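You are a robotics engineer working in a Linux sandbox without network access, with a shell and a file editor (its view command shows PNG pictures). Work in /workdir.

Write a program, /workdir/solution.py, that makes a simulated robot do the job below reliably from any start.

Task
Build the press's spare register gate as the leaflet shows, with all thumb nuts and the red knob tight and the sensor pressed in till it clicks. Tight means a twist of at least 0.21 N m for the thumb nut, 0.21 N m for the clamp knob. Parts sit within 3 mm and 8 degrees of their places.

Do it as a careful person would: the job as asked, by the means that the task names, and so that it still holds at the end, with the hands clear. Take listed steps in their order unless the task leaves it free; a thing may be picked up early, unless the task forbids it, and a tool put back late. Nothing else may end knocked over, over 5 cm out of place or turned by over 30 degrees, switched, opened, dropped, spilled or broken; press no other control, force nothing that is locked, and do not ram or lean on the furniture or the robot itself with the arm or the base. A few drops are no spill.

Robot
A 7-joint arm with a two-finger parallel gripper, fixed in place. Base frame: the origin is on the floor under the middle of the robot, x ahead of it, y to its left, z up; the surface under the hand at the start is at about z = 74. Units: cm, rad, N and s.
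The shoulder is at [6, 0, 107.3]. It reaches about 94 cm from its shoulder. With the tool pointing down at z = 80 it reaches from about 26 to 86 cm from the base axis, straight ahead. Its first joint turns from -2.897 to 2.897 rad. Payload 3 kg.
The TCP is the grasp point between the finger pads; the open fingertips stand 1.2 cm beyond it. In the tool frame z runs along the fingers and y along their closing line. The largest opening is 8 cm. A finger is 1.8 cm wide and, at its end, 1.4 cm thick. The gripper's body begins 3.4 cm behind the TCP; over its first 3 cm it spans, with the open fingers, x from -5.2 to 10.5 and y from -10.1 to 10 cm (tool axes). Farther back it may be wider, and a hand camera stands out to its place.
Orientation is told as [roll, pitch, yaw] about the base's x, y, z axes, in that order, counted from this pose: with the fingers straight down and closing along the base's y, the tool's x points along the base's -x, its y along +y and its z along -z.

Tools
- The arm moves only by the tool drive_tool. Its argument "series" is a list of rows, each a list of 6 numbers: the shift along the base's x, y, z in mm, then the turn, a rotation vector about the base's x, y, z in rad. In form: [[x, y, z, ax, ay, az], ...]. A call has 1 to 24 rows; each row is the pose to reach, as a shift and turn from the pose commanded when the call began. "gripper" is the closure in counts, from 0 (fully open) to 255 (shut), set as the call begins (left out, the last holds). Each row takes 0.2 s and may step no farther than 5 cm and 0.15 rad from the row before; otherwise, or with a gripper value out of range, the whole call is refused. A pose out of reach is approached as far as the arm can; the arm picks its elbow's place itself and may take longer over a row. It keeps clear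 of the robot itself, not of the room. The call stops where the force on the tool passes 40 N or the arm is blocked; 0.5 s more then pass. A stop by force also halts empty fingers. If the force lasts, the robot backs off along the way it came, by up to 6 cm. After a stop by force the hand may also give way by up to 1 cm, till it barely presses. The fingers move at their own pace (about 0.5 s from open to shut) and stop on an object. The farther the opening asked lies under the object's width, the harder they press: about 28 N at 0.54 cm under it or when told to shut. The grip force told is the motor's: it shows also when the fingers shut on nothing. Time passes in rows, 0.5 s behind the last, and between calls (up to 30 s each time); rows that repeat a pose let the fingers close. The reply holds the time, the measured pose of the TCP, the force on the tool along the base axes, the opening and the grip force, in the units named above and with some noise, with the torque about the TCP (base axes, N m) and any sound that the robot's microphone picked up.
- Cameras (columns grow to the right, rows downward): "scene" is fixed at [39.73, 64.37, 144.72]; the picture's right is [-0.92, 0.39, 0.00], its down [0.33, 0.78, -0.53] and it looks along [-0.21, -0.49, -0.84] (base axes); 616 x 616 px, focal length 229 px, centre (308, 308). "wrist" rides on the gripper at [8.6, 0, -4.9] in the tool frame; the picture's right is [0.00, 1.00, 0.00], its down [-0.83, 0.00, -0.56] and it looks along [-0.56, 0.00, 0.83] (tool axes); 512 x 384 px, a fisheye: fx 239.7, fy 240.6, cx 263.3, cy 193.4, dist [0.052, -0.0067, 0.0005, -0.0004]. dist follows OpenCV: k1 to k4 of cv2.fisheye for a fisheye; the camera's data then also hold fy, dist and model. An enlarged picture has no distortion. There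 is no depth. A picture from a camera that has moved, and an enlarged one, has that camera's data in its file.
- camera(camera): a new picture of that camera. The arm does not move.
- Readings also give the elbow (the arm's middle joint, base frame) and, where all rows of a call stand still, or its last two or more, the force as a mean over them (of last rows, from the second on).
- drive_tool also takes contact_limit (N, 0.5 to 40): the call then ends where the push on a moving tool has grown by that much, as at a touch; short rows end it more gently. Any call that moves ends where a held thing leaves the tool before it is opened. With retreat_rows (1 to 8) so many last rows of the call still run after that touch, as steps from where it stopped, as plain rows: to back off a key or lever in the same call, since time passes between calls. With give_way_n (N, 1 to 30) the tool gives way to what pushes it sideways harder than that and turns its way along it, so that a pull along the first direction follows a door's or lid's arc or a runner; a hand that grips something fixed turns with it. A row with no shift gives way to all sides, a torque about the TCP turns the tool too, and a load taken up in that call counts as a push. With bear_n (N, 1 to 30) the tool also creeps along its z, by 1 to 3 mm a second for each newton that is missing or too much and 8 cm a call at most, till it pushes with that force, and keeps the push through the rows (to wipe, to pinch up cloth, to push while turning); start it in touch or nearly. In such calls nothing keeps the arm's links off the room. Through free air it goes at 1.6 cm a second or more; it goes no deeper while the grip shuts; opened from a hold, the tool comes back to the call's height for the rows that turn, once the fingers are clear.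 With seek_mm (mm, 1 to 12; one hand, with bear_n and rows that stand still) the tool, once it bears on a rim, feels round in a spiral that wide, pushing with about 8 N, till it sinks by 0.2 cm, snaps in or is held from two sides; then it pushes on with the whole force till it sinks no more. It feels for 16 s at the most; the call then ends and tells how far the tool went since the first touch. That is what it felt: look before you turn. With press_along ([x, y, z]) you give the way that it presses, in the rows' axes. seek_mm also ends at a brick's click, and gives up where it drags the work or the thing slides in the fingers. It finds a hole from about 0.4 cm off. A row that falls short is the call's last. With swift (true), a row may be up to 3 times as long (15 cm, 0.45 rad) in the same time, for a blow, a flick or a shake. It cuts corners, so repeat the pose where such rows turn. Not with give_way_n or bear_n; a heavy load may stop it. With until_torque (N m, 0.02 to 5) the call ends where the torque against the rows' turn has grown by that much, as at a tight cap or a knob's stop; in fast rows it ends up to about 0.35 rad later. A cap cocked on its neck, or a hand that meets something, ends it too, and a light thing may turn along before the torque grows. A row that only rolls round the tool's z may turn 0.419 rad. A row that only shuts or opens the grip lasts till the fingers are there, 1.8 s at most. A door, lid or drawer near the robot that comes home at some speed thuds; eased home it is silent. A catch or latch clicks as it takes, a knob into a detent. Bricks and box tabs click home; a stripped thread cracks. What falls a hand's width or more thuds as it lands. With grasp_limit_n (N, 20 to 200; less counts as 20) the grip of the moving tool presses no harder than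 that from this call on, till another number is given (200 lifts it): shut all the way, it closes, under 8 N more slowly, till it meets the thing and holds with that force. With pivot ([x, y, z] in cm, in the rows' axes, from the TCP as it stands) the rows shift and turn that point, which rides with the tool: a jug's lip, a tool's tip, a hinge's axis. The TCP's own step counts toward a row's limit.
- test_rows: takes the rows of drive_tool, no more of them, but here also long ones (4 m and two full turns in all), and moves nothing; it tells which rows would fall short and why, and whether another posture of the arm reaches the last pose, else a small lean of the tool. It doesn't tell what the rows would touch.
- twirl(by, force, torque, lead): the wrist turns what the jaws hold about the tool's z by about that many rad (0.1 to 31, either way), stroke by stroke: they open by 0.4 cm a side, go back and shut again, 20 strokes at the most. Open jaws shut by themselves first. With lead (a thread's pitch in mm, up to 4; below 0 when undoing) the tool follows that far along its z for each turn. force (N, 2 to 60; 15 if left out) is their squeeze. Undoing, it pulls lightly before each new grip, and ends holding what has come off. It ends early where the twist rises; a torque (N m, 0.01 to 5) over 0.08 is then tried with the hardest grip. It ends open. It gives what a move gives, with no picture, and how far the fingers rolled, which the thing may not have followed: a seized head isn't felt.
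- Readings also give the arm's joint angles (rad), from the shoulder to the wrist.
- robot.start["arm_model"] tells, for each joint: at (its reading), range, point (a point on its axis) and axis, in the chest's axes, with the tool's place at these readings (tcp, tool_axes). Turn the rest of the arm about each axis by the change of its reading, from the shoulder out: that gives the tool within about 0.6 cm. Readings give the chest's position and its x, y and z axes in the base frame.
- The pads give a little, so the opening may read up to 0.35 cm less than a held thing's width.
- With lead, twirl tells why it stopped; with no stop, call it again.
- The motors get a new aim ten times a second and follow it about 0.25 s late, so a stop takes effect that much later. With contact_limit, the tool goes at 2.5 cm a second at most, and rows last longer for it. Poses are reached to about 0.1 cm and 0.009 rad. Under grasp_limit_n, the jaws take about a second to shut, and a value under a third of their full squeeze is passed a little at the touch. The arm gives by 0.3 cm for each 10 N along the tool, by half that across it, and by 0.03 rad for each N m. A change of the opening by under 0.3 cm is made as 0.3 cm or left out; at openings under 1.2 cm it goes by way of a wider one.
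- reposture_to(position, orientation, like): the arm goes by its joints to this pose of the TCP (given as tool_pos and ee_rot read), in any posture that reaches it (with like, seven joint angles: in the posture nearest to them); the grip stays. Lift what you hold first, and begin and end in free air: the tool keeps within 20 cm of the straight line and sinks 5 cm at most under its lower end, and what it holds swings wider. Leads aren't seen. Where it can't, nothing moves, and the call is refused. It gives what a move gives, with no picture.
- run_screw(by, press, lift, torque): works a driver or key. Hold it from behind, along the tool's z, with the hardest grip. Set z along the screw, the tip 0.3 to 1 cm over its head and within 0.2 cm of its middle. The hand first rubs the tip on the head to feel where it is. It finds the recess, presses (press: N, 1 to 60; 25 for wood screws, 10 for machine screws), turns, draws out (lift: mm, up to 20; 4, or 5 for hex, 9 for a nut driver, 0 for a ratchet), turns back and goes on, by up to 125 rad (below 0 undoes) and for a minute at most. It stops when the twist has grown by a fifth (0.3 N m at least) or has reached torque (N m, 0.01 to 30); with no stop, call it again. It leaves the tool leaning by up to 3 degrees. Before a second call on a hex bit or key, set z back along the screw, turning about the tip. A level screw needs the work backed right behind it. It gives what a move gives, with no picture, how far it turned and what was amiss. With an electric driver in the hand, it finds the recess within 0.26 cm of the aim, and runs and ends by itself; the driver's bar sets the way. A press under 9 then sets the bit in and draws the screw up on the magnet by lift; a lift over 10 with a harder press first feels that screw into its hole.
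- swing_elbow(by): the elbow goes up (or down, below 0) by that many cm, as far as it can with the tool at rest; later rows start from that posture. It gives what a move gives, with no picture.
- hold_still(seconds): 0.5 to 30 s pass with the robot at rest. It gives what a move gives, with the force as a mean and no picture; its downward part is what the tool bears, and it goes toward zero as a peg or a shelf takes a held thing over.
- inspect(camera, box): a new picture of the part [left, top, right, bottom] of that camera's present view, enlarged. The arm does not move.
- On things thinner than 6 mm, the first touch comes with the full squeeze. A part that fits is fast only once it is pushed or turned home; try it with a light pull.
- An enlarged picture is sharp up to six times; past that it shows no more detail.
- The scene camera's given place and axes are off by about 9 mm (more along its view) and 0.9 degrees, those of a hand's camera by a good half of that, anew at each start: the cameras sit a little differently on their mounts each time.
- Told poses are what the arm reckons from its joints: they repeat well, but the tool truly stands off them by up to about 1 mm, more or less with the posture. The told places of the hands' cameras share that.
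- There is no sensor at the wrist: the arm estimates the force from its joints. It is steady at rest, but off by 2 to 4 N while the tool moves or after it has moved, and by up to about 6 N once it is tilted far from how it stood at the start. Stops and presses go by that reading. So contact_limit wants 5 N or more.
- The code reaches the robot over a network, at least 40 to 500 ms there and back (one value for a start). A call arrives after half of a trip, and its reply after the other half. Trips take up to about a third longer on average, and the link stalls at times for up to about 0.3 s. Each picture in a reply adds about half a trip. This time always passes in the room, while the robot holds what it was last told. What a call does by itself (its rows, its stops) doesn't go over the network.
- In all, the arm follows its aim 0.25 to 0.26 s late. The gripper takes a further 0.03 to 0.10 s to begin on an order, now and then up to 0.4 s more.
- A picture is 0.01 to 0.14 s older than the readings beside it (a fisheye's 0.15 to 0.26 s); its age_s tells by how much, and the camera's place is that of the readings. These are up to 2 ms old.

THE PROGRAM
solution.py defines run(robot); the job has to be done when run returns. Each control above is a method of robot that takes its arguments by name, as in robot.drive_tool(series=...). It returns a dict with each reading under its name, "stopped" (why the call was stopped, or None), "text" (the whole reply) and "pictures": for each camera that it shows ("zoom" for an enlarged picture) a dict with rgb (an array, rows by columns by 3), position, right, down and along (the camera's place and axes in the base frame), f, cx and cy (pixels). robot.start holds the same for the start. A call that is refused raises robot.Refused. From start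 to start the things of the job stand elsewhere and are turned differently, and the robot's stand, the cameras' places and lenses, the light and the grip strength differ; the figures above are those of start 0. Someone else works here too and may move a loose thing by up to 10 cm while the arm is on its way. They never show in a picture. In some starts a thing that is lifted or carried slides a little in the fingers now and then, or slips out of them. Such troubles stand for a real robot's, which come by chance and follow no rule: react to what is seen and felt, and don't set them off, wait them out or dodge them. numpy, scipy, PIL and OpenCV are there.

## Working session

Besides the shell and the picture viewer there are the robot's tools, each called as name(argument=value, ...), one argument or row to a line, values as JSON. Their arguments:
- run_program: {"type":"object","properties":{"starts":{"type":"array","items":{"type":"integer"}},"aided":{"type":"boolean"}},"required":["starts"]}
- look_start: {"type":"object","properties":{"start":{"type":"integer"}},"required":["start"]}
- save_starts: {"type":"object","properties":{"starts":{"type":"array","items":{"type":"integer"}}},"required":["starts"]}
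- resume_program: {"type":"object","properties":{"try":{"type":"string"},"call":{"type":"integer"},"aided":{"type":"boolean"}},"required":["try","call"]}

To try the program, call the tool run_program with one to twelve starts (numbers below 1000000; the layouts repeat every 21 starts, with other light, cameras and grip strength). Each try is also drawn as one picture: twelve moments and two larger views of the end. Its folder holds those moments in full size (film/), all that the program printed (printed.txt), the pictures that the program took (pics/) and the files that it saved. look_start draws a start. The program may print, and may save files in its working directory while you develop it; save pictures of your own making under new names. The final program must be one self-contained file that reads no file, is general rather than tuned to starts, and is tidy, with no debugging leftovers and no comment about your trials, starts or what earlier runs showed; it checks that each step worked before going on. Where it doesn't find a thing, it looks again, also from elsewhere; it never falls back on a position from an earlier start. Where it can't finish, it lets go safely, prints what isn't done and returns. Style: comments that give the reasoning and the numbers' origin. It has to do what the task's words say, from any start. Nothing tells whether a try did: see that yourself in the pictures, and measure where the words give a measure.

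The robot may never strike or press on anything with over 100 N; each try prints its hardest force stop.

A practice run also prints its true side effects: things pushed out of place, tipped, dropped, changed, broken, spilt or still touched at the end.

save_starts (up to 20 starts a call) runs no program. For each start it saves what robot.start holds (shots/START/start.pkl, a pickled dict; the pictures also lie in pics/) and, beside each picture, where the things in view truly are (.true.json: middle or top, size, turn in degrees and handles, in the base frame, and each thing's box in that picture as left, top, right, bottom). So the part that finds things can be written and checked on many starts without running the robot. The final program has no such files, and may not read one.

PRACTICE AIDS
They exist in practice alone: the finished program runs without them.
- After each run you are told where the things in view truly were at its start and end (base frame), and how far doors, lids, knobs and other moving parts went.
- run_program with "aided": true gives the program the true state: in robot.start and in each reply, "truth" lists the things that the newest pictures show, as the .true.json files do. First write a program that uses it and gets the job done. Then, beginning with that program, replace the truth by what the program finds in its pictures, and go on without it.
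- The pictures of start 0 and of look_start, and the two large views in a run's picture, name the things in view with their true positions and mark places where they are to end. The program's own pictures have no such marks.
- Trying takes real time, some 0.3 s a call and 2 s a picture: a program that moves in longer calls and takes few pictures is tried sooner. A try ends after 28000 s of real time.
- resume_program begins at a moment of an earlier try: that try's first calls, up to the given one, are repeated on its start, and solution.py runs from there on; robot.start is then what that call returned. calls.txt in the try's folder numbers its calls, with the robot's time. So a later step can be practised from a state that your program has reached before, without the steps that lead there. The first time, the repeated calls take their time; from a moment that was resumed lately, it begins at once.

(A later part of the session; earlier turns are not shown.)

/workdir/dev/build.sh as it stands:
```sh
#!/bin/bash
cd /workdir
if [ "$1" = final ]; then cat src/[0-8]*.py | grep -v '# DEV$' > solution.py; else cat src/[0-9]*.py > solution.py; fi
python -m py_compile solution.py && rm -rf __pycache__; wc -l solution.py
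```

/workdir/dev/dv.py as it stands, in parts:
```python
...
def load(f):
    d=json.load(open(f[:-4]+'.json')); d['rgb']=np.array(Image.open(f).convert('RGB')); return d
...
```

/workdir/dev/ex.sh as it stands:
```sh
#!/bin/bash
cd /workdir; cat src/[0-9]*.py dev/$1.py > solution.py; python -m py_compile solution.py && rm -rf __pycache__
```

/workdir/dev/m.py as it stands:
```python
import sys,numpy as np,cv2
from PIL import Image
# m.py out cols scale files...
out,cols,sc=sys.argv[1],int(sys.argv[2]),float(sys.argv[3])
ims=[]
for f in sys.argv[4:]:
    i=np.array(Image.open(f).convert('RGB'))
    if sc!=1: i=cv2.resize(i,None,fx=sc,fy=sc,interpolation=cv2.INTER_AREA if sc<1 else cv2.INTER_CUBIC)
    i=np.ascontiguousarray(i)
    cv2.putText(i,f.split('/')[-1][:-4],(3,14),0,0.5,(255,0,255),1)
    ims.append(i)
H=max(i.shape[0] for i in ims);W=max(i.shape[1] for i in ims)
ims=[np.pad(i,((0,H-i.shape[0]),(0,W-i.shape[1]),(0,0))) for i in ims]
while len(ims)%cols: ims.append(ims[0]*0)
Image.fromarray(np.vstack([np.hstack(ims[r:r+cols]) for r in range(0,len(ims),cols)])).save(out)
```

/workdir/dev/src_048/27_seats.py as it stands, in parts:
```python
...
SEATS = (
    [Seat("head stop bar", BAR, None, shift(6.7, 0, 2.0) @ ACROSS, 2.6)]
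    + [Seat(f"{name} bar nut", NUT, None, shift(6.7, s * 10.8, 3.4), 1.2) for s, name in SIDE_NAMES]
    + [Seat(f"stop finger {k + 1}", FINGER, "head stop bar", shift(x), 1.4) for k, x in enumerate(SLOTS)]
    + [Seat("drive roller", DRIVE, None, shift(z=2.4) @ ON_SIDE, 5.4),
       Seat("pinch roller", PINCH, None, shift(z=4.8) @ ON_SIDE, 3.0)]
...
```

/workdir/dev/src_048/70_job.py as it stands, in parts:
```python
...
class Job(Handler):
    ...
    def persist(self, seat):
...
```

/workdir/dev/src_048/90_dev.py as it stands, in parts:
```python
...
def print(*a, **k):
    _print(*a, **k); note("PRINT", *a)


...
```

resume_program(
  try="047_start1",
  call=330,
  aided=true,
)

```text
start 1: the program ran to its end; ended at 884 s after 2 calls; force stops 0; side effects: none; picture: runs/049_start1/film.png
truly, at the start (base frame, cm): drive roller middle [-1.5, 72.9, 76.6], turned 41.0 degrees; pinch roller middle [-5.4, 77.4, 76.6], turned 41.0 degrees; bridge bar middle [8.1, 69.2, 74.6], turned 41.0 degrees; head stop bar middle [11.2, 60.3, 74.7], turned 45.0 degrees; stop finger middle [49.8, 38.6, 76.6], turned -47.0 degrees; stop finger middle [53.6, 34.6, 76.6], turned -47.0 degrees; stop finger middle [57.5, 30.5, 76.6], turned -47.0 degrees; stop finger middle [61.4, 26.4, 76.6], turned -47.0 degrees; bearing block middle [7.9, 37.5, 76.2], turned -42.0 degrees; pinch spring middle [49.1, 48.6, 75.0], turned 12.0 degrees; bearing block middle [43.8, 16.9, 76.2], turned -55.0 degrees; pinch spring middle [50.3, 22.5, 75.0], turned 70.0 degrees; side guide middle [30.3, 18.3, 74.7], turned 112.0 degrees; jogger pad middle [51.1, 14.2, 75.1], turned -27.0 degrees; clamp knob middle [46.2, 44.0, 74.8], turned -138.0 degrees; sheet sensor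 middle [36.8, 28.4, 75.1], turned -52.0 degrees
truly, at the end (base frame, cm): drive roller middle [-1.5, 72.9, 76.6], turned 41.0 degrees; pinch roller middle [-5.4, 77.4, 76.6], turned 41.0 degrees; bridge bar middle [8.1, 69.2, 74.6], turned 41.0 degrees; head stop bar middle [31.3, 52.5, 76.7], turned 135.0 degrees; stop finger middle [43.4, 38.0, 74.4], turned 141.0 degrees; stop finger middle [29.8, 53.8, 78.0], turned 135.0 degrees; stop finger middle [35.5, 48.3, 78.0], turned -44.0 degrees; stop finger middle [32.7, 51.1, 78.0], turned -44.0 degrees; bearing block middle [7.9, 37.5, 76.2], turned -42.0 degrees; pinch spring middle [49.1, 48.6, 75.0], turned 12.0 degrees; bearing block middle [43.8, 16.9, 76.2], turned -55.0 degrees; pinch spring middle [50.3, 22.5, 75.0], turned 70.0 degrees; side guide middle [30.3, 18.3, 74.7], turned 112.0 degrees; jogger pad middle [51.1, 14.2, 75.1], turned -27.0 degrees; clamp knob middle [63.6, 42.1, 74.8], turned -155.0 degrees; sheet sensor middle [36.8, 28.4, 75.1], turned -52.0 degrees
Stopped: Can't get local object 'run.<locals>.<lambda>'.
Traceback (most recent call last):
  File "solution.py", line 2290, in run
    job.build()
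    ~~~~~~~~~^^
  File "solution.py", line 2415, in _one
    checkpoint(self, seat.name)
    ~~~~~~~~~~^^^^^^^^^^^^^^^^^
  File "solution.py", line 2368, in checkpoint
    Saver(f).dump((STATE["calls"], job))
    ~~~~~~~~~~~~~^^^^^^^^^^^^^^^^^^^^^^^
AttributeError: Can't get local object 'run.<locals>.<lambda>'

Not done: stop finger 4, drive roller, pinch roller, left block, right block, left spring, right spring, bridge bar, left bridge nut, right bridge nut, sheet sensor, jogger pad, side guide, clamp knob.
real 385s, cpu 1s, 100 MB
```

```bash
cd /workdir; cat > dev/eflat.py <<'EOF'

# ---- only the next seat
def _one(self):
    seat = next(s for s in SEATS if s.name not in self.done)
    self.persist(seat)
Job.build = _one
EOF
dev/ex.sh eflat
```

```text
(no output)
```

resume_program(
  try="047_start1",
  call=330,
  aided=true,
)

```text
start 1: the program ran to its end; ended at 1194 s after 105 calls; force stops 0; side effects: none; picture: runs/050_start1/film.png
truly, at the start (base frame, cm): drive roller middle [-1.5, 72.9, 76.6], turned 41.0 degrees; pinch roller middle [-5.4, 77.4, 76.6], turned 41.0 degrees; bridge bar middle [8.1, 69.2, 74.6], turned 41.0 degrees; head stop bar middle [11.2, 60.3, 74.7], turned 45.0 degrees; stop finger middle [49.8, 38.6, 76.6], turned -47.0 degrees; stop finger middle [53.6, 34.6, 76.6], turned -47.0 degrees; stop finger middle [57.5, 30.5, 76.6], turned -47.0 degrees; stop finger middle [61.4, 26.4, 76.6], turned -47.0 degrees; bearing block middle [7.9, 37.5, 76.2], turned -42.0 degrees; pinch spring middle [49.1, 48.6, 75.0], turned 12.0 degrees; bearing block middle [43.8, 16.9, 76.2], turned -55.0 degrees; pinch spring middle [50.3, 22.5, 75.0], turned 70.0 degrees; side guide middle [30.3, 18.3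, 74.7], turned 112.0 degrees; jogger pad middle [51.1, 14.2, 75.1], turned -27.0 degrees; clamp knob middle [46.2, 44.0, 74.8], turned -138.0 degrees; sheet sensor middle [36.8, 28.4, 75.1], turned -52.0 degrees
truly, at the end (base frame, cm): drive roller middle [-1.5, 72.9, 76.6], turned 41.0 degrees; pinch roller middle [-5.4, 77.4, 76.6], turned 41.0 degrees; bridge bar middle [8.1, 69.2, 74.6], turned 41.0 degrees; head stop bar middle [31.3, 52.5, 76.7], turned 135.0 degrees; stop finger middle [27.0, 56.7, 78.0], turned 136.0 degrees; stop finger middle [29.8, 53.8, 78.0], turned 135.0 degrees; stop finger middle [35.5, 48.3, 78.0], turned -44.0 degrees; stop finger middle [32.7, 51.1, 78.0], turned -44.0 degrees; bearing block middle [7.9, 37.5, 76.2], turned -42.0 degrees; pinch spring middle [49.1, 48.6, 75.0], turned 12.0 degrees; bearing block middle [43.8, 16.9, 76.2], turned -55.0 degrees; pinch spring middle [50.3, 22.5, 75.0], turned 70.0 degrees; side guide middle [30.3, 18.3, 74.7], turned 112.0 degrees; jogger pad middle [51.1, 14.2, 75.1], turned -27.0 degrees; clamp knob middle [63.6, 42.1, 74.8], turned -155.0 degrees; sheet sensor middle [36.8, 28.4, 75.1], turned -52.0 degrees
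340 heard: thud
stop finger 4: a move ended early (stopped in row 8: the held thing left the tool)
Not done: drive roller, pinch roller, left block, right block, left spring, right spring, bridge bar, left bridge nut, right bridge nut, sheet sensor, jogger pad, side guide, clamp knob.
real 275s, cpu 117s, 220 MB
```

```bash
cd /workdir; cut -c1-210 runs/050_start1/log.txt; dev/build.sh final; cmp solution.py dev/final_048.py && echo same
```

```text
[330 0s] plan stop finger 4.181 [43.448 37.987 74.444] pitch 0.002 [-0.419 54.605 74.458]
[333 906s] far 0.821 [ 0.023  0.022 -0.029 -0.    -0.    -0.002]
[335 908s] near 0.941 [ 0.013  0.031 -0.051 -0.    -0.001 -0.003] low -0.026 T[-0.06 -0.01  0.01] 90
[336 911s] down None [-0.029  0.039 -0.048  0.001 -0.002 -0.   ] [-0.3 -0.1  1.2]
[337 912s] shut 3.93 4.0 [-0.2 -0.1  1.2] 35.3
[339 914s] in hand 0.923 [ 0.03  -0.036  0.056] -0.004 3.93 T[ 0.05 -0.04  0.02] 90
[340 914s] PRINT 340 heard: thud
[340 914s] STOP stopped in row 8: the held thing left the tool; the commanded pose is now the measured one
[340 916s] PRINT stop finger 4: a move ended early (stopped in row 8: the held thing left the tool)
[356 970s]   study 0.292 0.0 [-0.183  0.009 -0.387 -0.268  0.035  0.03 ]
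[356 970s] verify stop finger [-2.895  4.616  2.593] [-2.859  7.345  1.666] [ 0.964 -0.219 -0.153] 0.292 T[10.53  2.95  2.3 ] 0
[363 1000s]   study 0.0 0.313 [ 0.078  0.035  0.107 -0.056  0.064 -0.002]
[363 1000s] verify stop finger [-2.961  5.466  1.595] [-2.865  5.554  1.594] [-1.  0. -0.] 0.313 T[9.26 4.21 2.38] 0
[370 1031s]   study 0.814 0.803 [-0.011  0.004 -0.011  0.009 -0.001 -0.001]
[370 1031s] verify stop finger [ -0.327 -16.88    1.017] [  0.673 -18.746   0.452] [0.001 1.    0.   ] 0.803 T[-0.03  0.05 -0.05] 90
[370 1031s] plan stop finger 5.06 [40.326 35.049 74.448] pitch 14.99 [-0.419 54.605 74.458]
[373 1066s] far 0.969 [ 0.026  0.055 -0.029 -0.    -0.     0.005]
[375 1068s] near 0.966 [ 0.026  0.044 -0.013 -0.001 -0.001 -0.001] low 0.016 T[-0.05  0.01 -0.04] 90
[376 1071s] down None [-0.025  0.063 -0.016 -0.004  0.004  0.003] [ 0.1 -1.1  1.1]
[377 1072s] shut 1.89 2.0 [ 0.1 -1.   1.1] 34.4
[379 1074s] in hand 0.935 [ 0.031 -0.028  0.013] -0.005 1.89 T[-0.01  0.03 -0.  ] 90
[382 1080s] in hand 0.963 [ 0.065 -0.022 -0.049] -0.008 1.89 T[ 0.   -0.11 -0.02] 100
[383 1083s] set down None [-0.009 -0.022 -0.053  0.002 -0.005 -0.001]
[385 1086s] plan stop finger 7.753 [ 1.005 53.201 74.458] pitch 30.0 [ 1.02  51.201 75.058]
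[388 1109s] far 0.977 [ 0.285 -0.375 -0.076  0.    -0.    -0.004]
[390 1111s] near 0.976 [ 0.265 -0.372 -0.04   0.004 -0.005 -0.009] low -0.006 T[-0.06  0.08 -0.02] 90
[391 1114s] down None [ 0.05   0.028  0.    -0.003  0.004 -0.001] [-0.9 -0.1  2.2]
[392 1116s] shut 3.87 4.0 [-0.6 -0.1  2.1] 34.9
[394 1117s] in hand 0.967 [-0.037 -0.026  0.055] 0.005 3.87 T[ 0.07  0.06 -0.14] 90
[397 1126s] in hand 0.962 [-0.012 -0.012 -0.009] 0.011 3.87 T[ 0.08 -0.02 -0.12] 90
[398 1129s] set down None [ 0.036  0.057  0.007 -0.001  0.     0.002]
[400 1132s] plan stop finger 4.754 [ 1.005 53.201 75.058] pitch 30.0 [ 1.005 53.201 74.058]
[404 1144s] far 0.884 [-0.036 -0.068 -0.028 -0.    -0.     0.008]
[406 1146s] near 0.911 [-0.085  0.004 -0.078 -0.002 -0.001  0.004] low -0.045 T[-0.11 -0.    0.02] 90
[407 1149s] down None [ 0.004 -0.016  0.028  0.002 -0.001 -0.004] [ 0.5 -0.8  0.9]
[408 1150s] shut 0.72 0.8 [ 0.5 -1.2  0.8] 34.7
[410 1151s] in hand 0.86 [ 0.002 -0.063  0.1  ] 0.0 0.72 T[-0.11  0.   -0.04] 90
[413 1159s] in hand 0.949 [-0.005 -0.019 -0.071] -0.006 0.72 T[ 0.1  -0.06  0.09] 10
[414 1161s] set down None [ 0.001 -0.032 -0.063 -0.001 -0.002 -0.001]
[416 1165s] plan stop finger 0.012 [ 1.005 53.201 76.058] pitch 0.0 False
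[419 1170s] far 0.669 [-0.157 -0.018 -0.018 -0.    -0.     0.002]
[421 1172s] near 0.974 [-0.227 -0.021 -0.078 -0.    -0.     0.005] low -0.039 T[ 0.02 -0.08  0.02] 0
[422 1175s] down None [-0.057 -0.001  0.     0.002 -0.005 -0.002] [ 0.5 -0.7  2.3]
[423 1176s] shut 0.75 0.8 [ 0.3 -0.8  2.4] 34.8
[425 1178s] in hand 0.941 [-0.001 -0.045  0.059] -0.011 0.75 T[ 0.05 -0.08 -0.02] 0
[427 1182s] in hand 0.952 [-0.008 -0.01   0.014] 0.004 0.75 T[-0.05 -0.04 -0.01] 0
[428 1182s] carrier [0.044 0.001 0.038] [0.    0.    0.002]
[430 1187s] lowered False [-0.025  0.002 -0.012 -0.002 -0.     0.001] [-0.3  0.   2. ]
[433 1190s] sits stop finger 4 0.904 0.821 [0.03  0.01  0.024] [-0.005  0.004  0.   ] T[-0.03 -0.05 -0.04] 0
[435 1194s] PRINT Not done: drive roller, pinch roller, left block, right block, left spring, right spring, bridge bar, left bridge nut, right bridge nut, sheet sensor, jogger pad, side guide, clamp knob.
[435 1194s] PRINT real 275s, cpu 117s, 220 MB
2261 solution.py
same
```

run_program(
  starts=[41,54,56,58,59,60,61,63],
  aided=false,
)

```text
start 41: the program ran to its end; ended at 5274 s after 1435 calls; force stops 2, the hardest at 40 N; side effects: none; picture: runs/051_start41/film.png
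truly, at the start (base frame, cm): drive roller middle [15.7, 72.0, 76.6], turned 46.0 degrees; pinch roller middle [11.4, 76.2, 76.6], turned 46.0 degrees; bridge bar middle [23.3, 68.9, 74.6], turned 45.0 degrees; head stop bar middle [24.0, 59.5, 74.7], turned 47.0 degrees; stop finger middle [69.4, 44.5, 76.6], turned -45.0 degrees; stop finger middle [73.4, 40.6, 76.6], turned -45.0 degrees; stop finger middle [77.3, 36.6, 76.6], turned -45.0 degrees; stop finger middle [81.3, 32.7, 76.6], turned -45.0 degrees; bearing block middle [52.5, 35.1, 74.8], turned -168.0 degrees; pinch spring middle [85.2, 35.5, 75.0], turned 145.0 degrees; bearing block middle [53.0, 20.8, 76.2], turned -27.0 degrees; pinch spring middle [64.0, 46.2, 75.0], turned -46.0 degrees; side guide middle [61.3, 34.4, 74.7], turned -153.0 degrees; jogger pad middle [49.2, 27.5, 75.1], turned -120.0 degrees; clamp knob middle [62.8, 23.9, 74.8], turned 97.0 degrees; sheet sensor middle [77.2, 46.1, 75.1], turned 171.0 degrees
truly, at the end (base frame, cm): pinch roller middle [44.3, 51.3, 78.8], turned 135.0 degrees; bridge bar middle [42.9, 49.8, 85.5], turned -45.0 degrees; head stop bar middle [49.0, 56.1, 76.7], turned -45.0 degrees; stop finger middle [44.8, 60.3, 78.0], turned -45.0 degrees; stop finger middle [53.2, 51.8, 78.0], turned -45.0 degrees; stop finger middle [50.4, 54.7, 78.0], turned -45.0 degrees; stop finger middle [47.5, 57.5, 78.0], turned 135.0 degrees; side guide middle [61.3, 34.4, 74.7], turned -153.0 degrees; jogger pad middle [49.2, 27.5, 75.1], turned -120.0 degrees; clamp knob middle [62.8, 23.9, 74.8], turned 97.0 degrees; sheet sensor middle [85.8, 43.1, 75.1], turned 56.0 degrees; thumb nut middle [53.5, 42.0, 86.9], turned -127.0 degrees; thumb nut middle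 [56.6, 48.4, 78.2], turned 73.0 degrees; thumb nut middle [41.3, 63.6, 78.2], turned -58.0 degrees; thumb nut middle [34.9, 60.5, 86.9], turned 116.0 degrees; parts block middle [73.4, 36.6, 74.9], turned -45.0 degrees
sheet sensor: the sheet sensor is not where it was
sheet sensor: no sheet sensor came to lie so that it could be put in
sheet sensor: no sheet sensor came to lie so that it could be put in
sheet sensor: no sheet sensor came to lie so that it could be put in
sheet sensor: no sheet sensor came to lie so that it could be put in
sheet sensor: no sheet sensor came to lie so that it could be put in
sheet sensor: no sheet sensor came to lie so that it could be put in
sheet sensor: no sheet sensor came to lie so that it could be put in
Stopped: the sheet sensor failed 8 times.
Not done: sheet sensor, jogger pad, side guide, clamp knob.

start 54: the program ran to its end; ended at 2062 s after 848 calls; force stops 1, the hardest at 40 N; side effects: none; picture: runs/051_start54/film.png
truly, at the start (base frame, cm): drive roller middle [11.4, 70.1, 76.6], turned 42.0 degrees; pinch roller middle [7.3, 74.5, 76.6], turned 42.0 degrees; bridge bar middle [15.7, 62.9, 74.6], turned 43.0 degrees; head stop bar middle [18.2, 52.2, 74.7], turned 44.0 degrees; stop finger middle [61.0, 35.4, 76.6], turned -45.0 degrees; stop finger middle [64.9, 31.4, 76.6], turned -45.0 degrees; stop finger middle [68.9, 27.4, 76.6], turned -45.0 degrees; stop finger middle [72.8, 23.5, 76.6], turned -45.0 degrees; bearing block middle [80.5, 38.1, 76.2], turned 41.0 degrees; pinch spring middle [49.6, 8.5, 75.0], turned -172.0 degrees; bearing block middle [52.2, 29.1, 76.2], turned -170.0 degrees; pinch spring middle [42.6, 55.7, 75.0], turned 37.0 degrees; side guide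 middle [41.1, 16.8, 74.7], turned 55.0 degrees; jogger pad middle [62.4, 12.5, 75.1], turned -104.0 degrees; clamp knob middle [53.5, 5.2, 74.8], turned 114.0 degrees; sheet sensor middle [46.9, 22.9, 75.1], turned 52.0 degrees
truly, at the end (base frame, cm): drive roller middle [37.1, 44.2, 76.4], turned 135.0 degrees; pinch roller middle [37.1, 44.3, 78.8], turned 135.0 degrees; bridge bar middle [35.7, 42.7, 85.5], turned -45.0 degrees; head stop bar middle [41.9, 49.0, 76.7], turned 135.0 degrees; stop finger middle [43.3, 47.6, 78.0], turned -45.0 degrees; stop finger middle [46.2, 44.8, 78.0], turned -45.0 degrees; stop finger middle [40.5, 50.4, 78.0], turned -45.0 degrees; stop finger middle [37.6, 53.3, 78.0], turned -45.0 degrees; bearing block middle [44.9, 36.5, 81.6], turned -45.0 degrees; pinch spring middle [44.8, 36.6, 83.8], turned -172.0 degrees; bearing block middle [29.5, 51.9, 81.6], turned -135.0 degrees; pinch spring middle [29.5, 52.0, 83.8], turned 112.0 degrees; side guide middle [39.5, 30.5, 78.3], turned -45.0 degrees; jogger pad middle [23.3, 46.5, 78.7], turned -45.0 degrees; clamp knob middle [37.9, 28.8, 79.8], turned 147.0 degrees; sheet sensor middle [34.5, 41.4, 85.9], turned -114.0 degrees
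left spring: the pinch spring is not where it was
left spring: a move ended early (stopped in row 11: the held thing left the tool)
right spring: the pinch spring cannot be made out in the hand
The gate is built.

start 56: the program ran to its end; ended at 1772 s after 886 calls; force stops 4, the hardest at 40 N; side effects: none; picture: runs/051_start56/film.png
truly, at the start (base frame, cm): drive roller middle [3.8, 68.8, 76.6], turned 44.0 degrees; pinch roller middle [-0.4, 73.1, 76.6], turned 44.0 degrees; bridge bar middle [7.1, 60.7, 74.6], turned 43.0 degrees; head stop bar middle [16.3, 57.8, 74.7], turned 38.0 degrees; stop finger middle [52.7, 34.9, 76.6], turned -48.0 degrees; stop finger middle [56.5, 30.8, 76.6], turned -48.0 degrees; stop finger middle [60.3, 26.6, 76.6], turned -48.0 degrees; stop finger middle [64.0, 22.5, 76.6], turned -48.0 degrees; bearing block middle [26.9, 44.8, 76.8], turned 166.0 degrees; pinch spring middle [65.3, 39.9, 75.0], turned 66.0 degrees; bearing block middle [34.6, 37.1, 76.8], turned 126.0 degrees; pinch spring middle [47.9, 15.2, 75.0], turned 7.0 degrees; side guide middle [27.6, 22.6, 74.7], turned -137.0 degrees; jogger pad middle [61.6, 34.0, 75.1], turned 57.0 degrees; clamp knob middle [50.8, 42.0, 74.8], turned -39.0 degrees; sheet sensor middle [40.9, 15.9, 75.1], turned 51.0 degrees
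truly, at the end (base frame, cm): drive roller middle [30.0, 44.2, 76.4], turned 135.0 degrees; pinch roller middle [30.1, 44.2, 78.8], turned 135.0 degrees; bridge bar middle [28.7, 42.8, 85.5], turned -45.0 degrees; head stop bar middle [34.8, 49.0, 76.7], turned 135.0 degrees; stop finger middle [39.1, 44.7, 78.0], turned -44.0 degrees; stop finger middle [36.3, 47.5, 78.0], turned -45.0 degrees; stop finger middle [33.5, 50.4, 78.0], turned -45.0 degrees; stop finger middle [30.6, 53.1, 78.0], turned -44.0 degrees; bearing block middle [37.8, 36.4, 81.6], turned 135.0 degrees; pinch spring middle [22.4, 51.9, 83.8], turned 21.0 degrees; bearing block middle [22.4, 51.9, 81.6], turned 135.0 degrees; pinch spring middle [37.7, 36.5, 83.8], turned 38.0 degrees; side guide middle [32.3, 30.4, 78.3], turned -45.0 degrees; jogger pad middle [16.2, 46.5, 78.7], turned -45.0 degrees; clamp knob middle [30.8, 28.8, 79.8], turned -55.0 degrees; sheet sensor middle [27.4, 41.5, 85.9], turned -105.0 degrees
The gate is built.

start 58: the program ran to its end; ended at 1839 s after 823 calls; force stops 0; side effects: none; picture: runs/051_start58/film.png
truly, at the start (base frame, cm): drive roller middle [48.9, 57.7, 76.6], turned -2.0 degrees; pinch roller middle [49.1, 63.7, 76.6], turned -2.0 degrees; bridge bar middle [52.1, 47.0, 74.6], turned 0.0 degrees; head stop bar middle [43.9, 38.9, 74.7], turned -173.0 degrees; stop finger middle [65.5, -3.4, 76.6], turned -95.0 degrees; stop finger middle [65.0, -9.0, 76.6], turned -95.0 degrees; stop finger middle [64.5, -14.6, 76.6], turned -95.0 degrees; stop finger middle [64.1, -20.1, 76.6], turned -95.0 degrees; bearing block middle [36.2, 27.9, 76.2], turned 100.0 degrees; pinch spring middle [42.7, -7.7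, 75.0], turned 128.0 degrees; bearing block middle [34.5, -30.2, 76.2], turned 64.0 degrees; pinch spring middle [71.0, 24.0, 75.0], turned -138.0 degrees; side guide middle [35.0, 2.4, 74.7], turned 1.0 degrees; jogger pad middle [44.8, -1.8, 75.1], turned 123.0 degrees; clamp knob middle [49.4, -15.5, 74.8], turned 63.0 degrees; sheet sensor middle [60.4, 0.8, 75.1], turned -94.0 degrees
truly, at the end (base frame, cm): drive roller middle [52.5, 20.0, 76.4], turned 90.0 degrees; pinch roller middle [52.5, 20.1, 78.8], turned 90.0 degrees; bridge bar middle [50.4, 19.9, 85.5], turned -90.0 degrees; head stop bar middle [59.3, 20.1, 76.7], turned 90.0 degrees; stop finger middle [59.3, 18.1, 78.0], turned -90.0 degrees; stop finger middle [59.3, 22.0, 78.0], turned -90.0 degrees; stop finger middle [59.3, 14.0, 78.0], turned -90.0 degrees; stop finger middle [59.3, 26.0, 78.0], turned -90.0 degrees; bearing block middle [52.5, 9.1, 81.6], turned 90.0 degrees; pinch spring middle [52.6, 30.9, 83.8], turned 84.0 degrees; bearing block middle [52.5, 30.9, 81.6], turned 90.0 degrees; pinch spring middle [52.6, 9.1, 83.8], turned 117.0 degrees; side guide middle [44.4, 8.6, 78.3], turned -90.0 degrees; jogger pad middle [44.4, 31.4, 78.7], turned 90.0 degrees; clamp knob middle [42.2, 8.6, 79.8], turned 81.0 degrees; sheet sensor middle [48.6, 19.9, 85.9], turned 131.0 degrees
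left bar nut: the thumb nut is not where it was
The gate is built.

start 59: the program ran to its end; ended at 1365 s after 751 calls; force stops 1, the hardest at 40 N; side effects: none; picture: runs/051_start59/film.png
truly, at the start (base frame, cm): drive roller middle [-1.3, 77.9, 76.6], turned 41.0 degrees; pinch roller middle [-5.2, 82.5, 76.6], turned 41.0 degrees; bridge bar middle [5.9, 73.0, 74.6], turned 45.0 degrees; head stop bar middle [13.8, 69.4, 74.7], turned 50.0 degrees; stop finger middle [50.6, 45.1, 76.6], turned -46.0 degrees; stop finger middle [54.6, 41.0, 76.6], turned -46.0 degrees; stop finger middle [58.5, 37.0, 76.6], turned -46.0 degrees; stop finger middle [62.4, 33.0, 76.6], turned -46.0 degrees; bearing block middle [48.1, 30.2, 76.2], turned -18.0 degrees; pinch spring middle [69.6, 43.4, 75.0], turned 91.0 degrees; bearing block middle [48.5, 53.0, 76.2], turned 27.0 degrees; pinch spring middle [40.3, 60.2, 75.0], turned -80.0 degrees; side guide middle [48.4, 20.1, 74.7], turned -119.0 degrees; jogger pad middle [31.4, 31.2, 75.1], turned -153.0 degrees; clamp knob middle [19.4, 37.9, 74.8], turned -84.0 degrees; sheet sensor middle [40.2, 36.4, 75.1], turned 66.0 degrees
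truly, at the end (base frame, cm): drive roller middle [26.5, 54.8, 76.4], turned -45.0 degrees; pinch roller middle [26.5, 54.8, 78.8], turned -45.0 degrees; bridge bar middle [25.1, 53.3, 85.5], turned -45.0 degrees; head stop bar middle [31.2, 59.6, 76.7], turned -45.0 degrees; stop finger middle [32.6, 58.2, 78.0], turned -45.0 degrees; stop finger middle [35.5, 55.4, 78.0], turned -45.0 degrees; stop finger middle [29.8, 61.0, 78.0], turned -45.0 degrees; stop finger middle [27.0, 63.8, 78.0], turned -45.0 degrees; bearing block middle [34.3, 47.1, 81.6], turned 45.0 degrees; pinch spring middle [18.7, 62.4, 83.8], turned 136.0 degrees; bearing block middle [18.8, 62.4, 81.6], turned 45.0 degrees; pinch spring middle [34.4, 47.1, 83.8], turned -19.0 degrees; side guide middle [28.8, 41.0, 78.3], turned -45.0 degrees; jogger pad middle [12.7, 57.2, 78.7], turned 135.0 degrees; clamp knob middle [27.3, 39.5, 79.8], turned -122.0 degrees; sheet sensor middle [23.9, 52.0, 85.9], turned -66.0 degrees
The gate is built.

start 60: the program ran to its end; ended at 1558 s after 783 calls; force stops 0; side effects: none; picture: runs/051_start60/film.png
truly, at the start (base frame, cm): drive roller middle [53.1, 60.8, 76.6], turned -5.0 degrees; pinch roller middle [53.7, 66.7, 76.6], turned -5.0 degrees; bridge bar middle [55.3, 52.7, 74.6], turned 1.0 degrees; head stop bar middle [54.9, 45.3, 74.7], turned 5.0 degrees; stop finger middle [63.1, 1.9, 76.6], turned -90.0 degrees; stop finger middle [63.1, -3.7, 76.6], turned -90.0 degrees; stop finger middle [63.1, -9.3, 76.6], turned -90.0 degrees; stop finger middle [63.1, -14.9, 76.6], turned -90.0 degrees; bearing block middle [70.1, -6.9, 76.2], turned -11.0 degrees; pinch spring middle [32.8, 12.5, 75.0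], turned -12.0 degrees; bearing block middle [42.3, -13.2, 76.2], turned -35.0 degrees; pinch spring middle [37.2, 0.5, 75.0], turned -106.0 degrees; side guide middle [34.2, -20.5, 74.7], turned 101.0 degrees; jogger pad middle [37.3, -13.3, 75.1], turned -40.0 degrees; clamp knob middle [67.0, 24.3, 74.8], turned 152.0 degrees; sheet sensor middle [39.9, 2.9, 75.1], turned 86.0 degrees
truly, at the end (base frame, cm): drive roller middle [52.5, 25.0, 76.4], turned -90.0 degrees; pinch roller middle [52.5, 25.0, 78.8], turned -90.0 degrees; bridge bar middle [50.5, 24.9, 85.5], turned -90.0 degrees; head stop bar middle [59.2, 25.1, 76.7], turned -90.0 degrees; stop finger middle [59.2, 23.0, 78.0], turned -90.0 degrees; stop finger middle [59.3, 27.0, 78.0], turned -90.0 degrees; stop finger middle [59.2, 19.1, 78.0], turned -90.0 degrees; stop finger middle [59.3, 31.1, 78.0], turned -90.0 degrees; bearing block middle [52.5, 35.9, 81.6], turned 0.0 degrees; pinch spring middle [52.5, 35.9, 83.8], turned -117.0 degrees; bearing block middle [52.4, 14.1, 81.6], turned 90.0 degrees; pinch spring middle [52.4, 14.1, 83.8], turned -76.0 degrees; side guide middle [44.4, 13.6, 78.3], turned 90.0 degrees; jogger pad middle [44.4, 36.4, 78.7], turned -90.0 degrees; clamp knob middle [42.2, 13.6, 79.8], turned 164.0 degrees; sheet sensor middle [48.7, 24.9, 85.9], turned -21.0 degrees
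jogger pad: a move ended early (stopped in row 7: the held thing left the tool)
The gate is built.

start 61: the program ran to its end; ended at 1557 s after 788 calls; force stops 0; side effects: none; picture: runs/051_start61/film.png
truly, at the start (base frame, cm): drive roller middle [-0.1, 73.6, 76.6], turned 47.0 degrees; pinch roller middle [-4.5, 77.7, 76.6], turned 47.0 degrees; bridge bar middle [12.8, 74.8, 74.6], turned 48.0 degrees; head stop bar middle [13.4, 63.4, 74.7], turned 52.0 degrees; stop finger middle [55.7, 42.9, 76.6], turned -48.0 degrees; stop finger middle [59.5, 38.7, 76.6], turned -48.0 degrees; stop finger middle [63.2, 34.5, 76.6], turned -48.0 degrees; stop finger middle [66.9, 30.3, 76.6], turned -48.0 degrees; bearing block middle [38.3, 46.5, 76.8], turned 129.0 degrees; pinch spring middle [37.6, 32.6, 75.0], turned 6.0 degrees; bearing block middle [30.9, 26.4, 76.2], turned -21.0 degrees; pinch spring middle [48.5, 23.4, 75.0], turned 16.0 degrees; side guide middle [50.4, 51.4, 74.7], turned 147.0 degrees; jogger pad middle [52.7, 14.4, 75.1], turned 43.0 degrees; clamp knob middle [26.6, 30.4, 74.8], turned -165.0 degrees; sheet sensor middle [38.9, 16.1, 75.1], turned 112.0 degrees
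truly, at the end (base frame, cm): drive roller middle [30.1, 51.2, 76.4], turned -45.0 degrees; pinch roller middle [30.0, 51.3, 78.8], turned -45.0 degrees; bridge bar middle [28.7, 49.8, 85.5], turned -45.0 degrees; head stop bar middle [34.8, 56.1, 76.7], turned 135.0 degrees; stop finger middle [39.1, 51.8, 78.0], turned -45.0 degrees; stop finger middle [36.2, 54.6, 78.0], turned -45.0 degrees; stop finger middle [33.4, 57.5, 78.0], turned -45.0 degrees; stop finger middle [30.5, 60.3, 78.0], turned -45.0 degrees; bearing block middle [22.4, 59.0, 81.6], turned 135.0 degrees; pinch spring middle [22.3, 59.1, 83.8], turned 20.0 degrees; bearing block middle [37.8, 43.6, 81.6], turned 45.0 degrees; pinch spring middle [37.8, 43.5, 83.8], turned 46.0 degrees; side guide middle [32.4, 37.6, 78.3], turned 135.0 degrees; jogger pad middle [16.2, 53.6, 78.7], turned -45.0 degrees; clamp knob middle [30.8, 35.9, 79.8], turned -176.0 degrees; sheet sensor middle [27.4, 48.5, 85.9], turned 155.0 degrees
sheet sensor: the sheet sensor is not where it was
The gate is built.

start 63: the program ran to its end; ended at 1623 s after 803 calls; force stops 1, the hardest at 40 N; side effects: none; picture: runs/051_start63/film.png
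truly, at the start (base frame, cm): drive roller middle [12.2, 78.8, 76.6], turned 38.0 degrees; pinch roller middle [8.5, 83.5, 76.6], turned 38.0 degrees; bridge bar middle [15.6, 69.2, 74.6], turned 46.0 degrees; head stop bar middle [24.2, 66.4, 74.7], turned 50.0 degrees; stop finger middle [61.7, 41.8, 76.6], turned -51.0 degrees; stop finger middle [65.2, 37.5, 76.6], turned -51.0 degrees; stop finger middle [68.7, 33.1, 76.6], turned -51.0 degrees; stop finger middle [72.2, 28.8, 76.6], turned -51.0 degrees; bearing block middle [73.8, 51.4, 76.2], turned -135.0 degrees; pinch spring middle [52.4, 20.3, 75.0], turned -118.0 degrees; bearing block middle [51.5, 25.5, 76.2], turned -133.0 degrees; pinch spring middle [63.9, 47.6, 75.0], turned -110.0 degrees; side guide middle [23.4, 38.6, 74.7], turned 129.0 degrees; jogger pad middle [34.4, 26.4, 75.1], turned 46.0 degrees; clamp knob middle [49.6, 15.3, 74.8], turned -62.0 degrees; sheet sensor middle [74.7, 40.8, 75.1], turned 176.0 degrees
truly, at the end (base frame, cm): drive roller middle [37.1, 51.3, 76.4], turned -45.0 degrees; pinch roller middle [37.1, 51.3, 78.8], turned -45.0 degrees; bridge bar middle [35.8, 49.8, 85.5], turned -45.0 degrees; head stop bar middle [41.9, 56.0, 76.7], turned -45.0 degrees; stop finger middle [46.2, 51.7, 78.0], turned -45.0 degrees; stop finger middle [43.4, 54.6, 78.0], turned -45.0 degrees; stop finger middle [40.5, 57.4, 78.0], turned -45.0 degrees; stop finger middle [37.7, 60.2, 78.0], turned -45.0 degrees; bearing block middle [44.8, 43.5, 81.6], turned 45.0 degrees; pinch spring middle [29.4, 58.9, 83.8], turned -74.0 degrees; bearing block middle [29.4, 58.9, 81.6], turned -135.0 degrees; pinch spring middle [44.8, 43.5, 83.8], turned -170.0 degrees; side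 guide middle [39.5, 37.5, 78.3], turned 135.0 degrees; jogger pad middle [23.3, 53.5, 78.7], turned -45.0 degrees; clamp knob middle [37.9, 35.9, 79.8], turned -37.0 degrees; sheet sensor middle [34.5, 48.5, 85.9], turned 6.0 degrees
left bar nut: the thumb nut is not where it was
The gate is built.
```

```bash
cd /workdir; ls runs/051_start41/pics | wc -l; ls runs/051_start41/pics | sed -n '1,4p;$p'; ls runs/051_start41/film; awk 'NR>=590 && NR<=720' runs/051_start41/calls.txt | awk '{printf "%s:%s:%s ", $1,$2,substr($4,1,3)}'; echo; ls -la --time-style=full-iso runs/051_start*/printed.txt
```

```text
614
000_scene.json
000_scene.png
000_wrist.json
000_wrist.png
998_zoom.png
00_0s.png
01_126s.png
02_231s.png
03_456s.png
04_859s.png
05_1321s.png
06_1654s.png
07_2317s.png
08_3192s.png
09_4160s.png
10_4618s.png
11_5274s.png
590:1216.0:dri 591:1218.7:dri 592:1218.9:ins 593:1223.5:dri 594:1227.1:dri 595:1229.9:dri 596:1232.6:dri 597:1236.1:dri 598:1239.5:dri 599:1242.2:dri 600:1245.1:dri 601:1245.3:ins 602:1249.1:dri 603:1252.5:dri 604:1256.1:dri 605:1259.4:dri 606:1262.2:dri 607:1265.0:dri 608:1268.0:dri 609:1270.5:dri 610:1270.9:ins 611:1273.9:dri 612:1276.2:dri 613:1277.7:dri 614:1279.2:dri 615:1279.5:ins 616:1282.9:dri 617:1285.6:dri 618:1288.3:dri 619:1291.2:dri 620:1295.1:dri 621:1298.1:dri 622:1298.3:ins 623:1299.7:dri 624:1301.0:dri 625:1320.8:dri 626:1326.5:dri 627:1327.6:dri 628:1328.9:dri 629:1329.1:ins 630:1331.2:dri 631:1331.4:ins 632:1333.1:dri 633:1338.8:dri 634:1341.3:dri 635:1341.8:ins 636:1345.2:dri 637:1345.8:ins 638:1351.6:dri 639:1354.1:dri 640:1354.7:ins 641:1365.7:dri 642:1367.0:dri 643:1372.6:dri 644:1377.4:dri 645:1377.9:ins 646:1381.2:dri 647:1381.7:ins 648:1387.4:dri 649:1389.6:dri 650:1390.1:ins 651:1397.2:dri 652:1401.1:dri 653:1401.6:ins 654:1403.6:dri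 655:1404.1:ins 656:1409.8:dri 657:1414.4:dri 658:1414.9:ins 659:1446.1:dri 660:1448.4:dri 661:1450.7:dri 662:1453.0:dri 663:1454.1:dri 664:1456.2:dri 665:1462.0:dri 666:1467.1:dri 667:1467.7:ins 668:1469.7:dri 669:1470.2:ins 670:1476.0:dri 671:1480.6:dri 672:1481.1:ins 673:1512.3:dri 674:1514.6:dri 675:1517.0:dri 676:1518.7:dri 677:1519.6:dri 678:1521.8:dri 679:1527.6:dri 680:1532.7:dri 681:1533.2:ins 682:1535.2:dri 683:1535.8:ins 684:1566.9:dri 685:1572.6:dri 686:1577.8:dri 687:1580.1:dri 688:1581.9:dri 689:1582.9:dri 690:1585.0:dri 691:1590.8:dri 692:1596.1:dri 693:1596.6:ins 694:1598.6:dri 695:1599.1:ins 696:1630.3:dri 697:1636.0:dri 698:1640.9:dri 699:1643.3:dri 700:1645.0:dri 701:1645.9:dri 702:1648.0:dri 703:1653.8:dri 704:1659.0:dri 705:1659.5:ins 706:1661.6:dri 707:1662.1:ins 708:1693.3:dri 709:1699.0:dri 710:1704.1:dri 711:1706.4:dri 712:1708.0:dri 713:1709.0:dri 714:1711.1:dri 715:1716.9:dri 716:1722.0:dri 717:1722.6:ins 718:1724.6:dri 719:1725.1:ins 720:1756.3:dri 
-rw-r--r-- 1 agent agent 636 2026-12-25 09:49:02.887333401 +0000 runs/051_start41/printed.txt
-rw-r--r-- 1 agent agent 213 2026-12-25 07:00:38.660785929 +0000 runs/051_start54/printed.txt
-rw-r--r-- 1 agent agent  19 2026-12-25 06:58:39.636781578 +0000 runs/051_start56/printed.txt
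-rw-r--r-- 1 agent agent  67 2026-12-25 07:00:05.600784720 +0000 runs/051_start58/printed.txt
-rw-r--r-- 1 agent agent  19 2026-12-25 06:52:26.994848756 +0000 runs/051_start59/printed.txt
-rw-r--r-- 1 agent agent  99 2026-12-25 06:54:14.474380709 +0000 runs/051_start60/printed.txt
-rw-r--r-- 1 agent agent  70 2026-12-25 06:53:09.248769503 +0000 runs/051_start61/printed.txt
-rw-r--r-- 1 agent agent  67 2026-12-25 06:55:50.644775402 +0000 runs/051_start63/printed.txt
```

View /workdir/runs/051_start41/film.png

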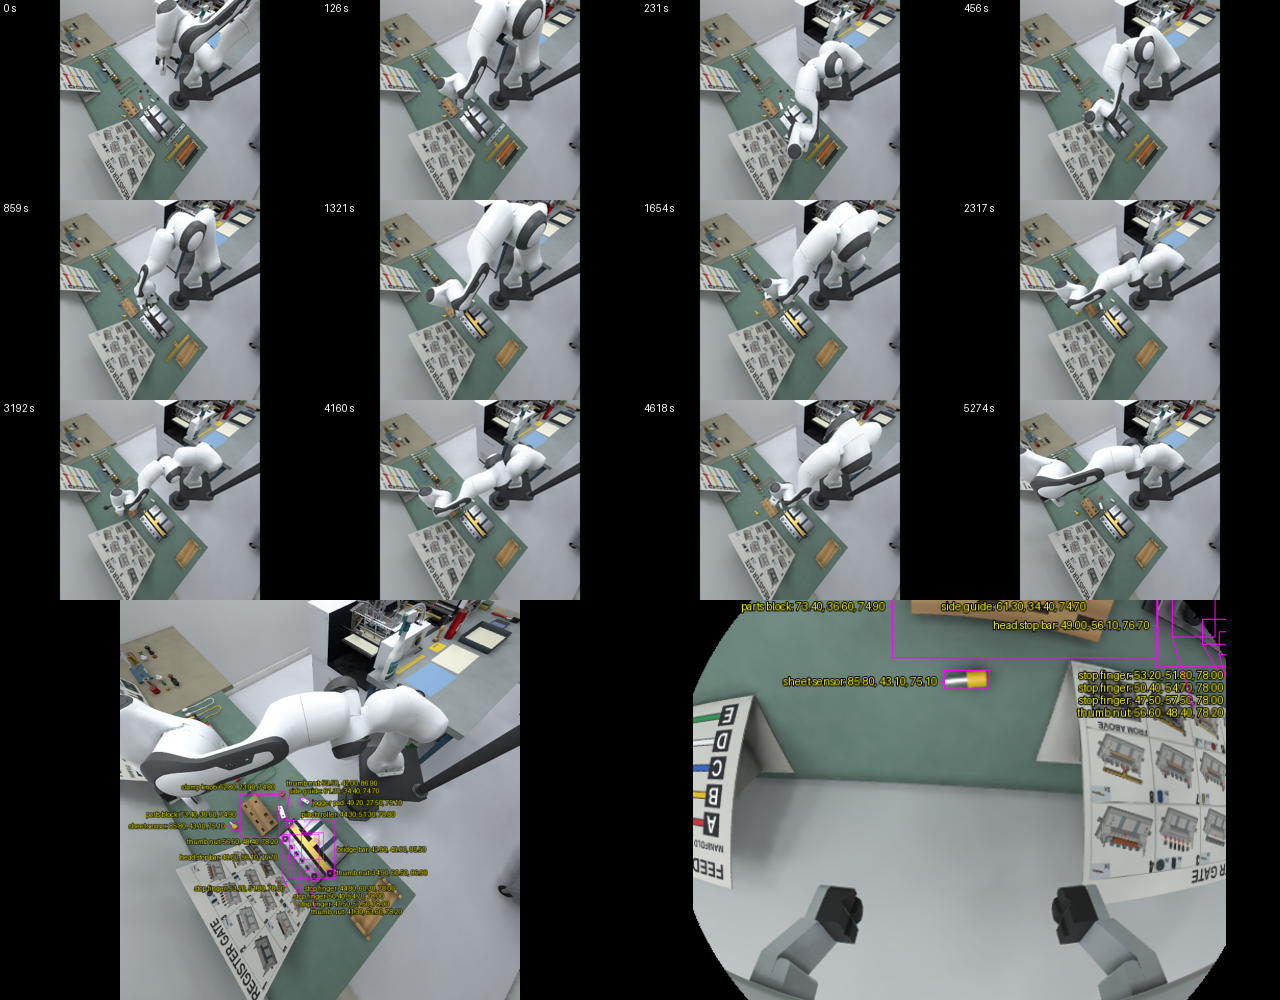

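```bash
cd /workdir; cat > dev/t70.py <<'EOF'
import json, glob, numpy as np, cv2, re
from PIL import Image
fs = sorted(glob.glob('runs/051_start41/pics/*_zoom.png'), key=lambda f: int(re.findall(r'(\d+)_zoom', f)[0]))
print(json.load(open(fs[0][:-3] + 'json')).keys())
last = None
for f in fs:
    n = int(re.findall(r'(\d+)_zoom', f)[0])
    j = json.load(open(f[:-3] + 'json')); im = np.array(Image.open(f).convert('RGB'))
    hsv = cv2.cvtColor(im, cv2.COLOR_RGB2HSV)
    m = ((hsv[..., 0] > 16) & (hsv[..., 0] < 30) & (hsv[..., 1] > 160) & (hsv[..., 2] > 120)).astype(np.uint8)
    k, lab, st, c = cv2.connectedComponentsWithStats(m)
    for i in range(1, k):
        if st[i, 4] < 150: continue
        d = np.array(j['along']) + np.array(j['right']) * (c[i, 0] - j['cx']) / j['f'] + np.array(j['down']) * (c[i, 1] - j['cy']) / j['f']
        p = np.array(j['position']); t = (75.4 - p[2]) / d[2]; q = p + t * d
        area = st[i, 4] * (t / j['f']) ** 2
        if q[0] > 74 and 36 < q[1] < 56 and 1.5 < area < 9 and (n < 760 or n % 7 == 0):
            print(n, q[:2].round(1), 'r', round(float(np.hypot(q[0] - 6, q[1])), 1), end=' | ')
EOF
python dev/t70.py; echo; python dev/m.py view/a.png 4 0.5 runs/051_start41/pics/{629,631,635,637,654,658,668,672}_zoom.png
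```

```text
dict_keys(['position', 'right', 'down', 'along', 'f', 'cx', 'cy', 'age_s'])
2 [76.1 45.7] r 83.7 | 15 [77.2 45.9] r 84.7 | 24 [76.9 45.5] r 84.2 | 26 [75.7 45.4] r 83.2 | 328 [76.1 46.5] r 84.2 | 334 [76. 47.] r 84.3 | 352 [76.4 47.2] r 84.7 | 382 [75.3 45.5] r 82.9 | 389 [75.6 45.3] r 83.0 | 526 [77.2 46.9] r 85.3 | 681 [75.1 46.1] r 83.1 | 687 [83.5 42.8] r 88.5 | 689 [83.1 43.6] r 88.6 | 692 [82.9 44.2] r 88.7 | 697 [82.9 42.9] r 88.1 | 699 [83.3 43.1] r 88.5 | 702 [83.2 44.4] r 89.0 | 706 [83.1 43. ] r 88.3 | 708 [83.2 43.2] r 88.5 | 711 [82.4 44.2] r 88.3 | 720 [84.7 43.1] r 89.8 | 722 [84.7 43.3] r 89.8 | 726 [84.  44.3] r 89.8 | 735 [84.6 43.1] r 89.6 | 737 [84.6 43.3] r 89.7 | 748 [84.6 43.1] r 89.6 | 750 [84.7 43.3] r 89.8 | 763 [84.8 43.3] r 89.9 | 798 [84.7 43.1] r 89.8 | 819 [84.9 43.3] r 90.0 | 854 [84.7 43.1] r 89.7 | 868 [84.8 43.3] r 89.9 | 931 [84.8 43.3] r 89.9 | 959 [84.8 43.1] r 89.8 | 973 [84.9 43.3] r 90.0 | 1008 [84.8 43.1] r 89.8 | 1057 [84.2 44.4] r 89.9 | 1127 [84.8 43.3] r 89.9 | 1162 [84.8 43.1] r 89.8 | 1204 [84.8 43.1] r 89.8 | 1218 [84.8 43.4] r 90.0 | 1253 [84.8 43.1] r 89.8 | 1267 [84.8 43.4] r 90.0 | 1295 [84.8 43.1] r 89.8 | 1309 [84.9 43.3] r 90.0 | 1344 [84.8 43.1] r 89.8 | 1358 [84.8 43.3] r 89.9 | 1393 [84.7 43.1] r 89.8 | 1435 [84.8 43.1] r 89.8 | 1449 [84.8 43.3] r 89.9 | 1484 [84.8 43.1] r 89.8 | 1498 [84.8 43.2] r 89.9 | Traceback (most recent call last):
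  File "/workdir/dev/m.py", line 7, in <module>
    i=np.array(Image.open(f).convert('RGB'))
               ~~~~~~~~~~^^^
    fp = builtins.open(filename, "rb")
FileNotFoundError: [Errno 2] No such file or directory: 'runs/051_start41/pics/629_zoom.png'
```

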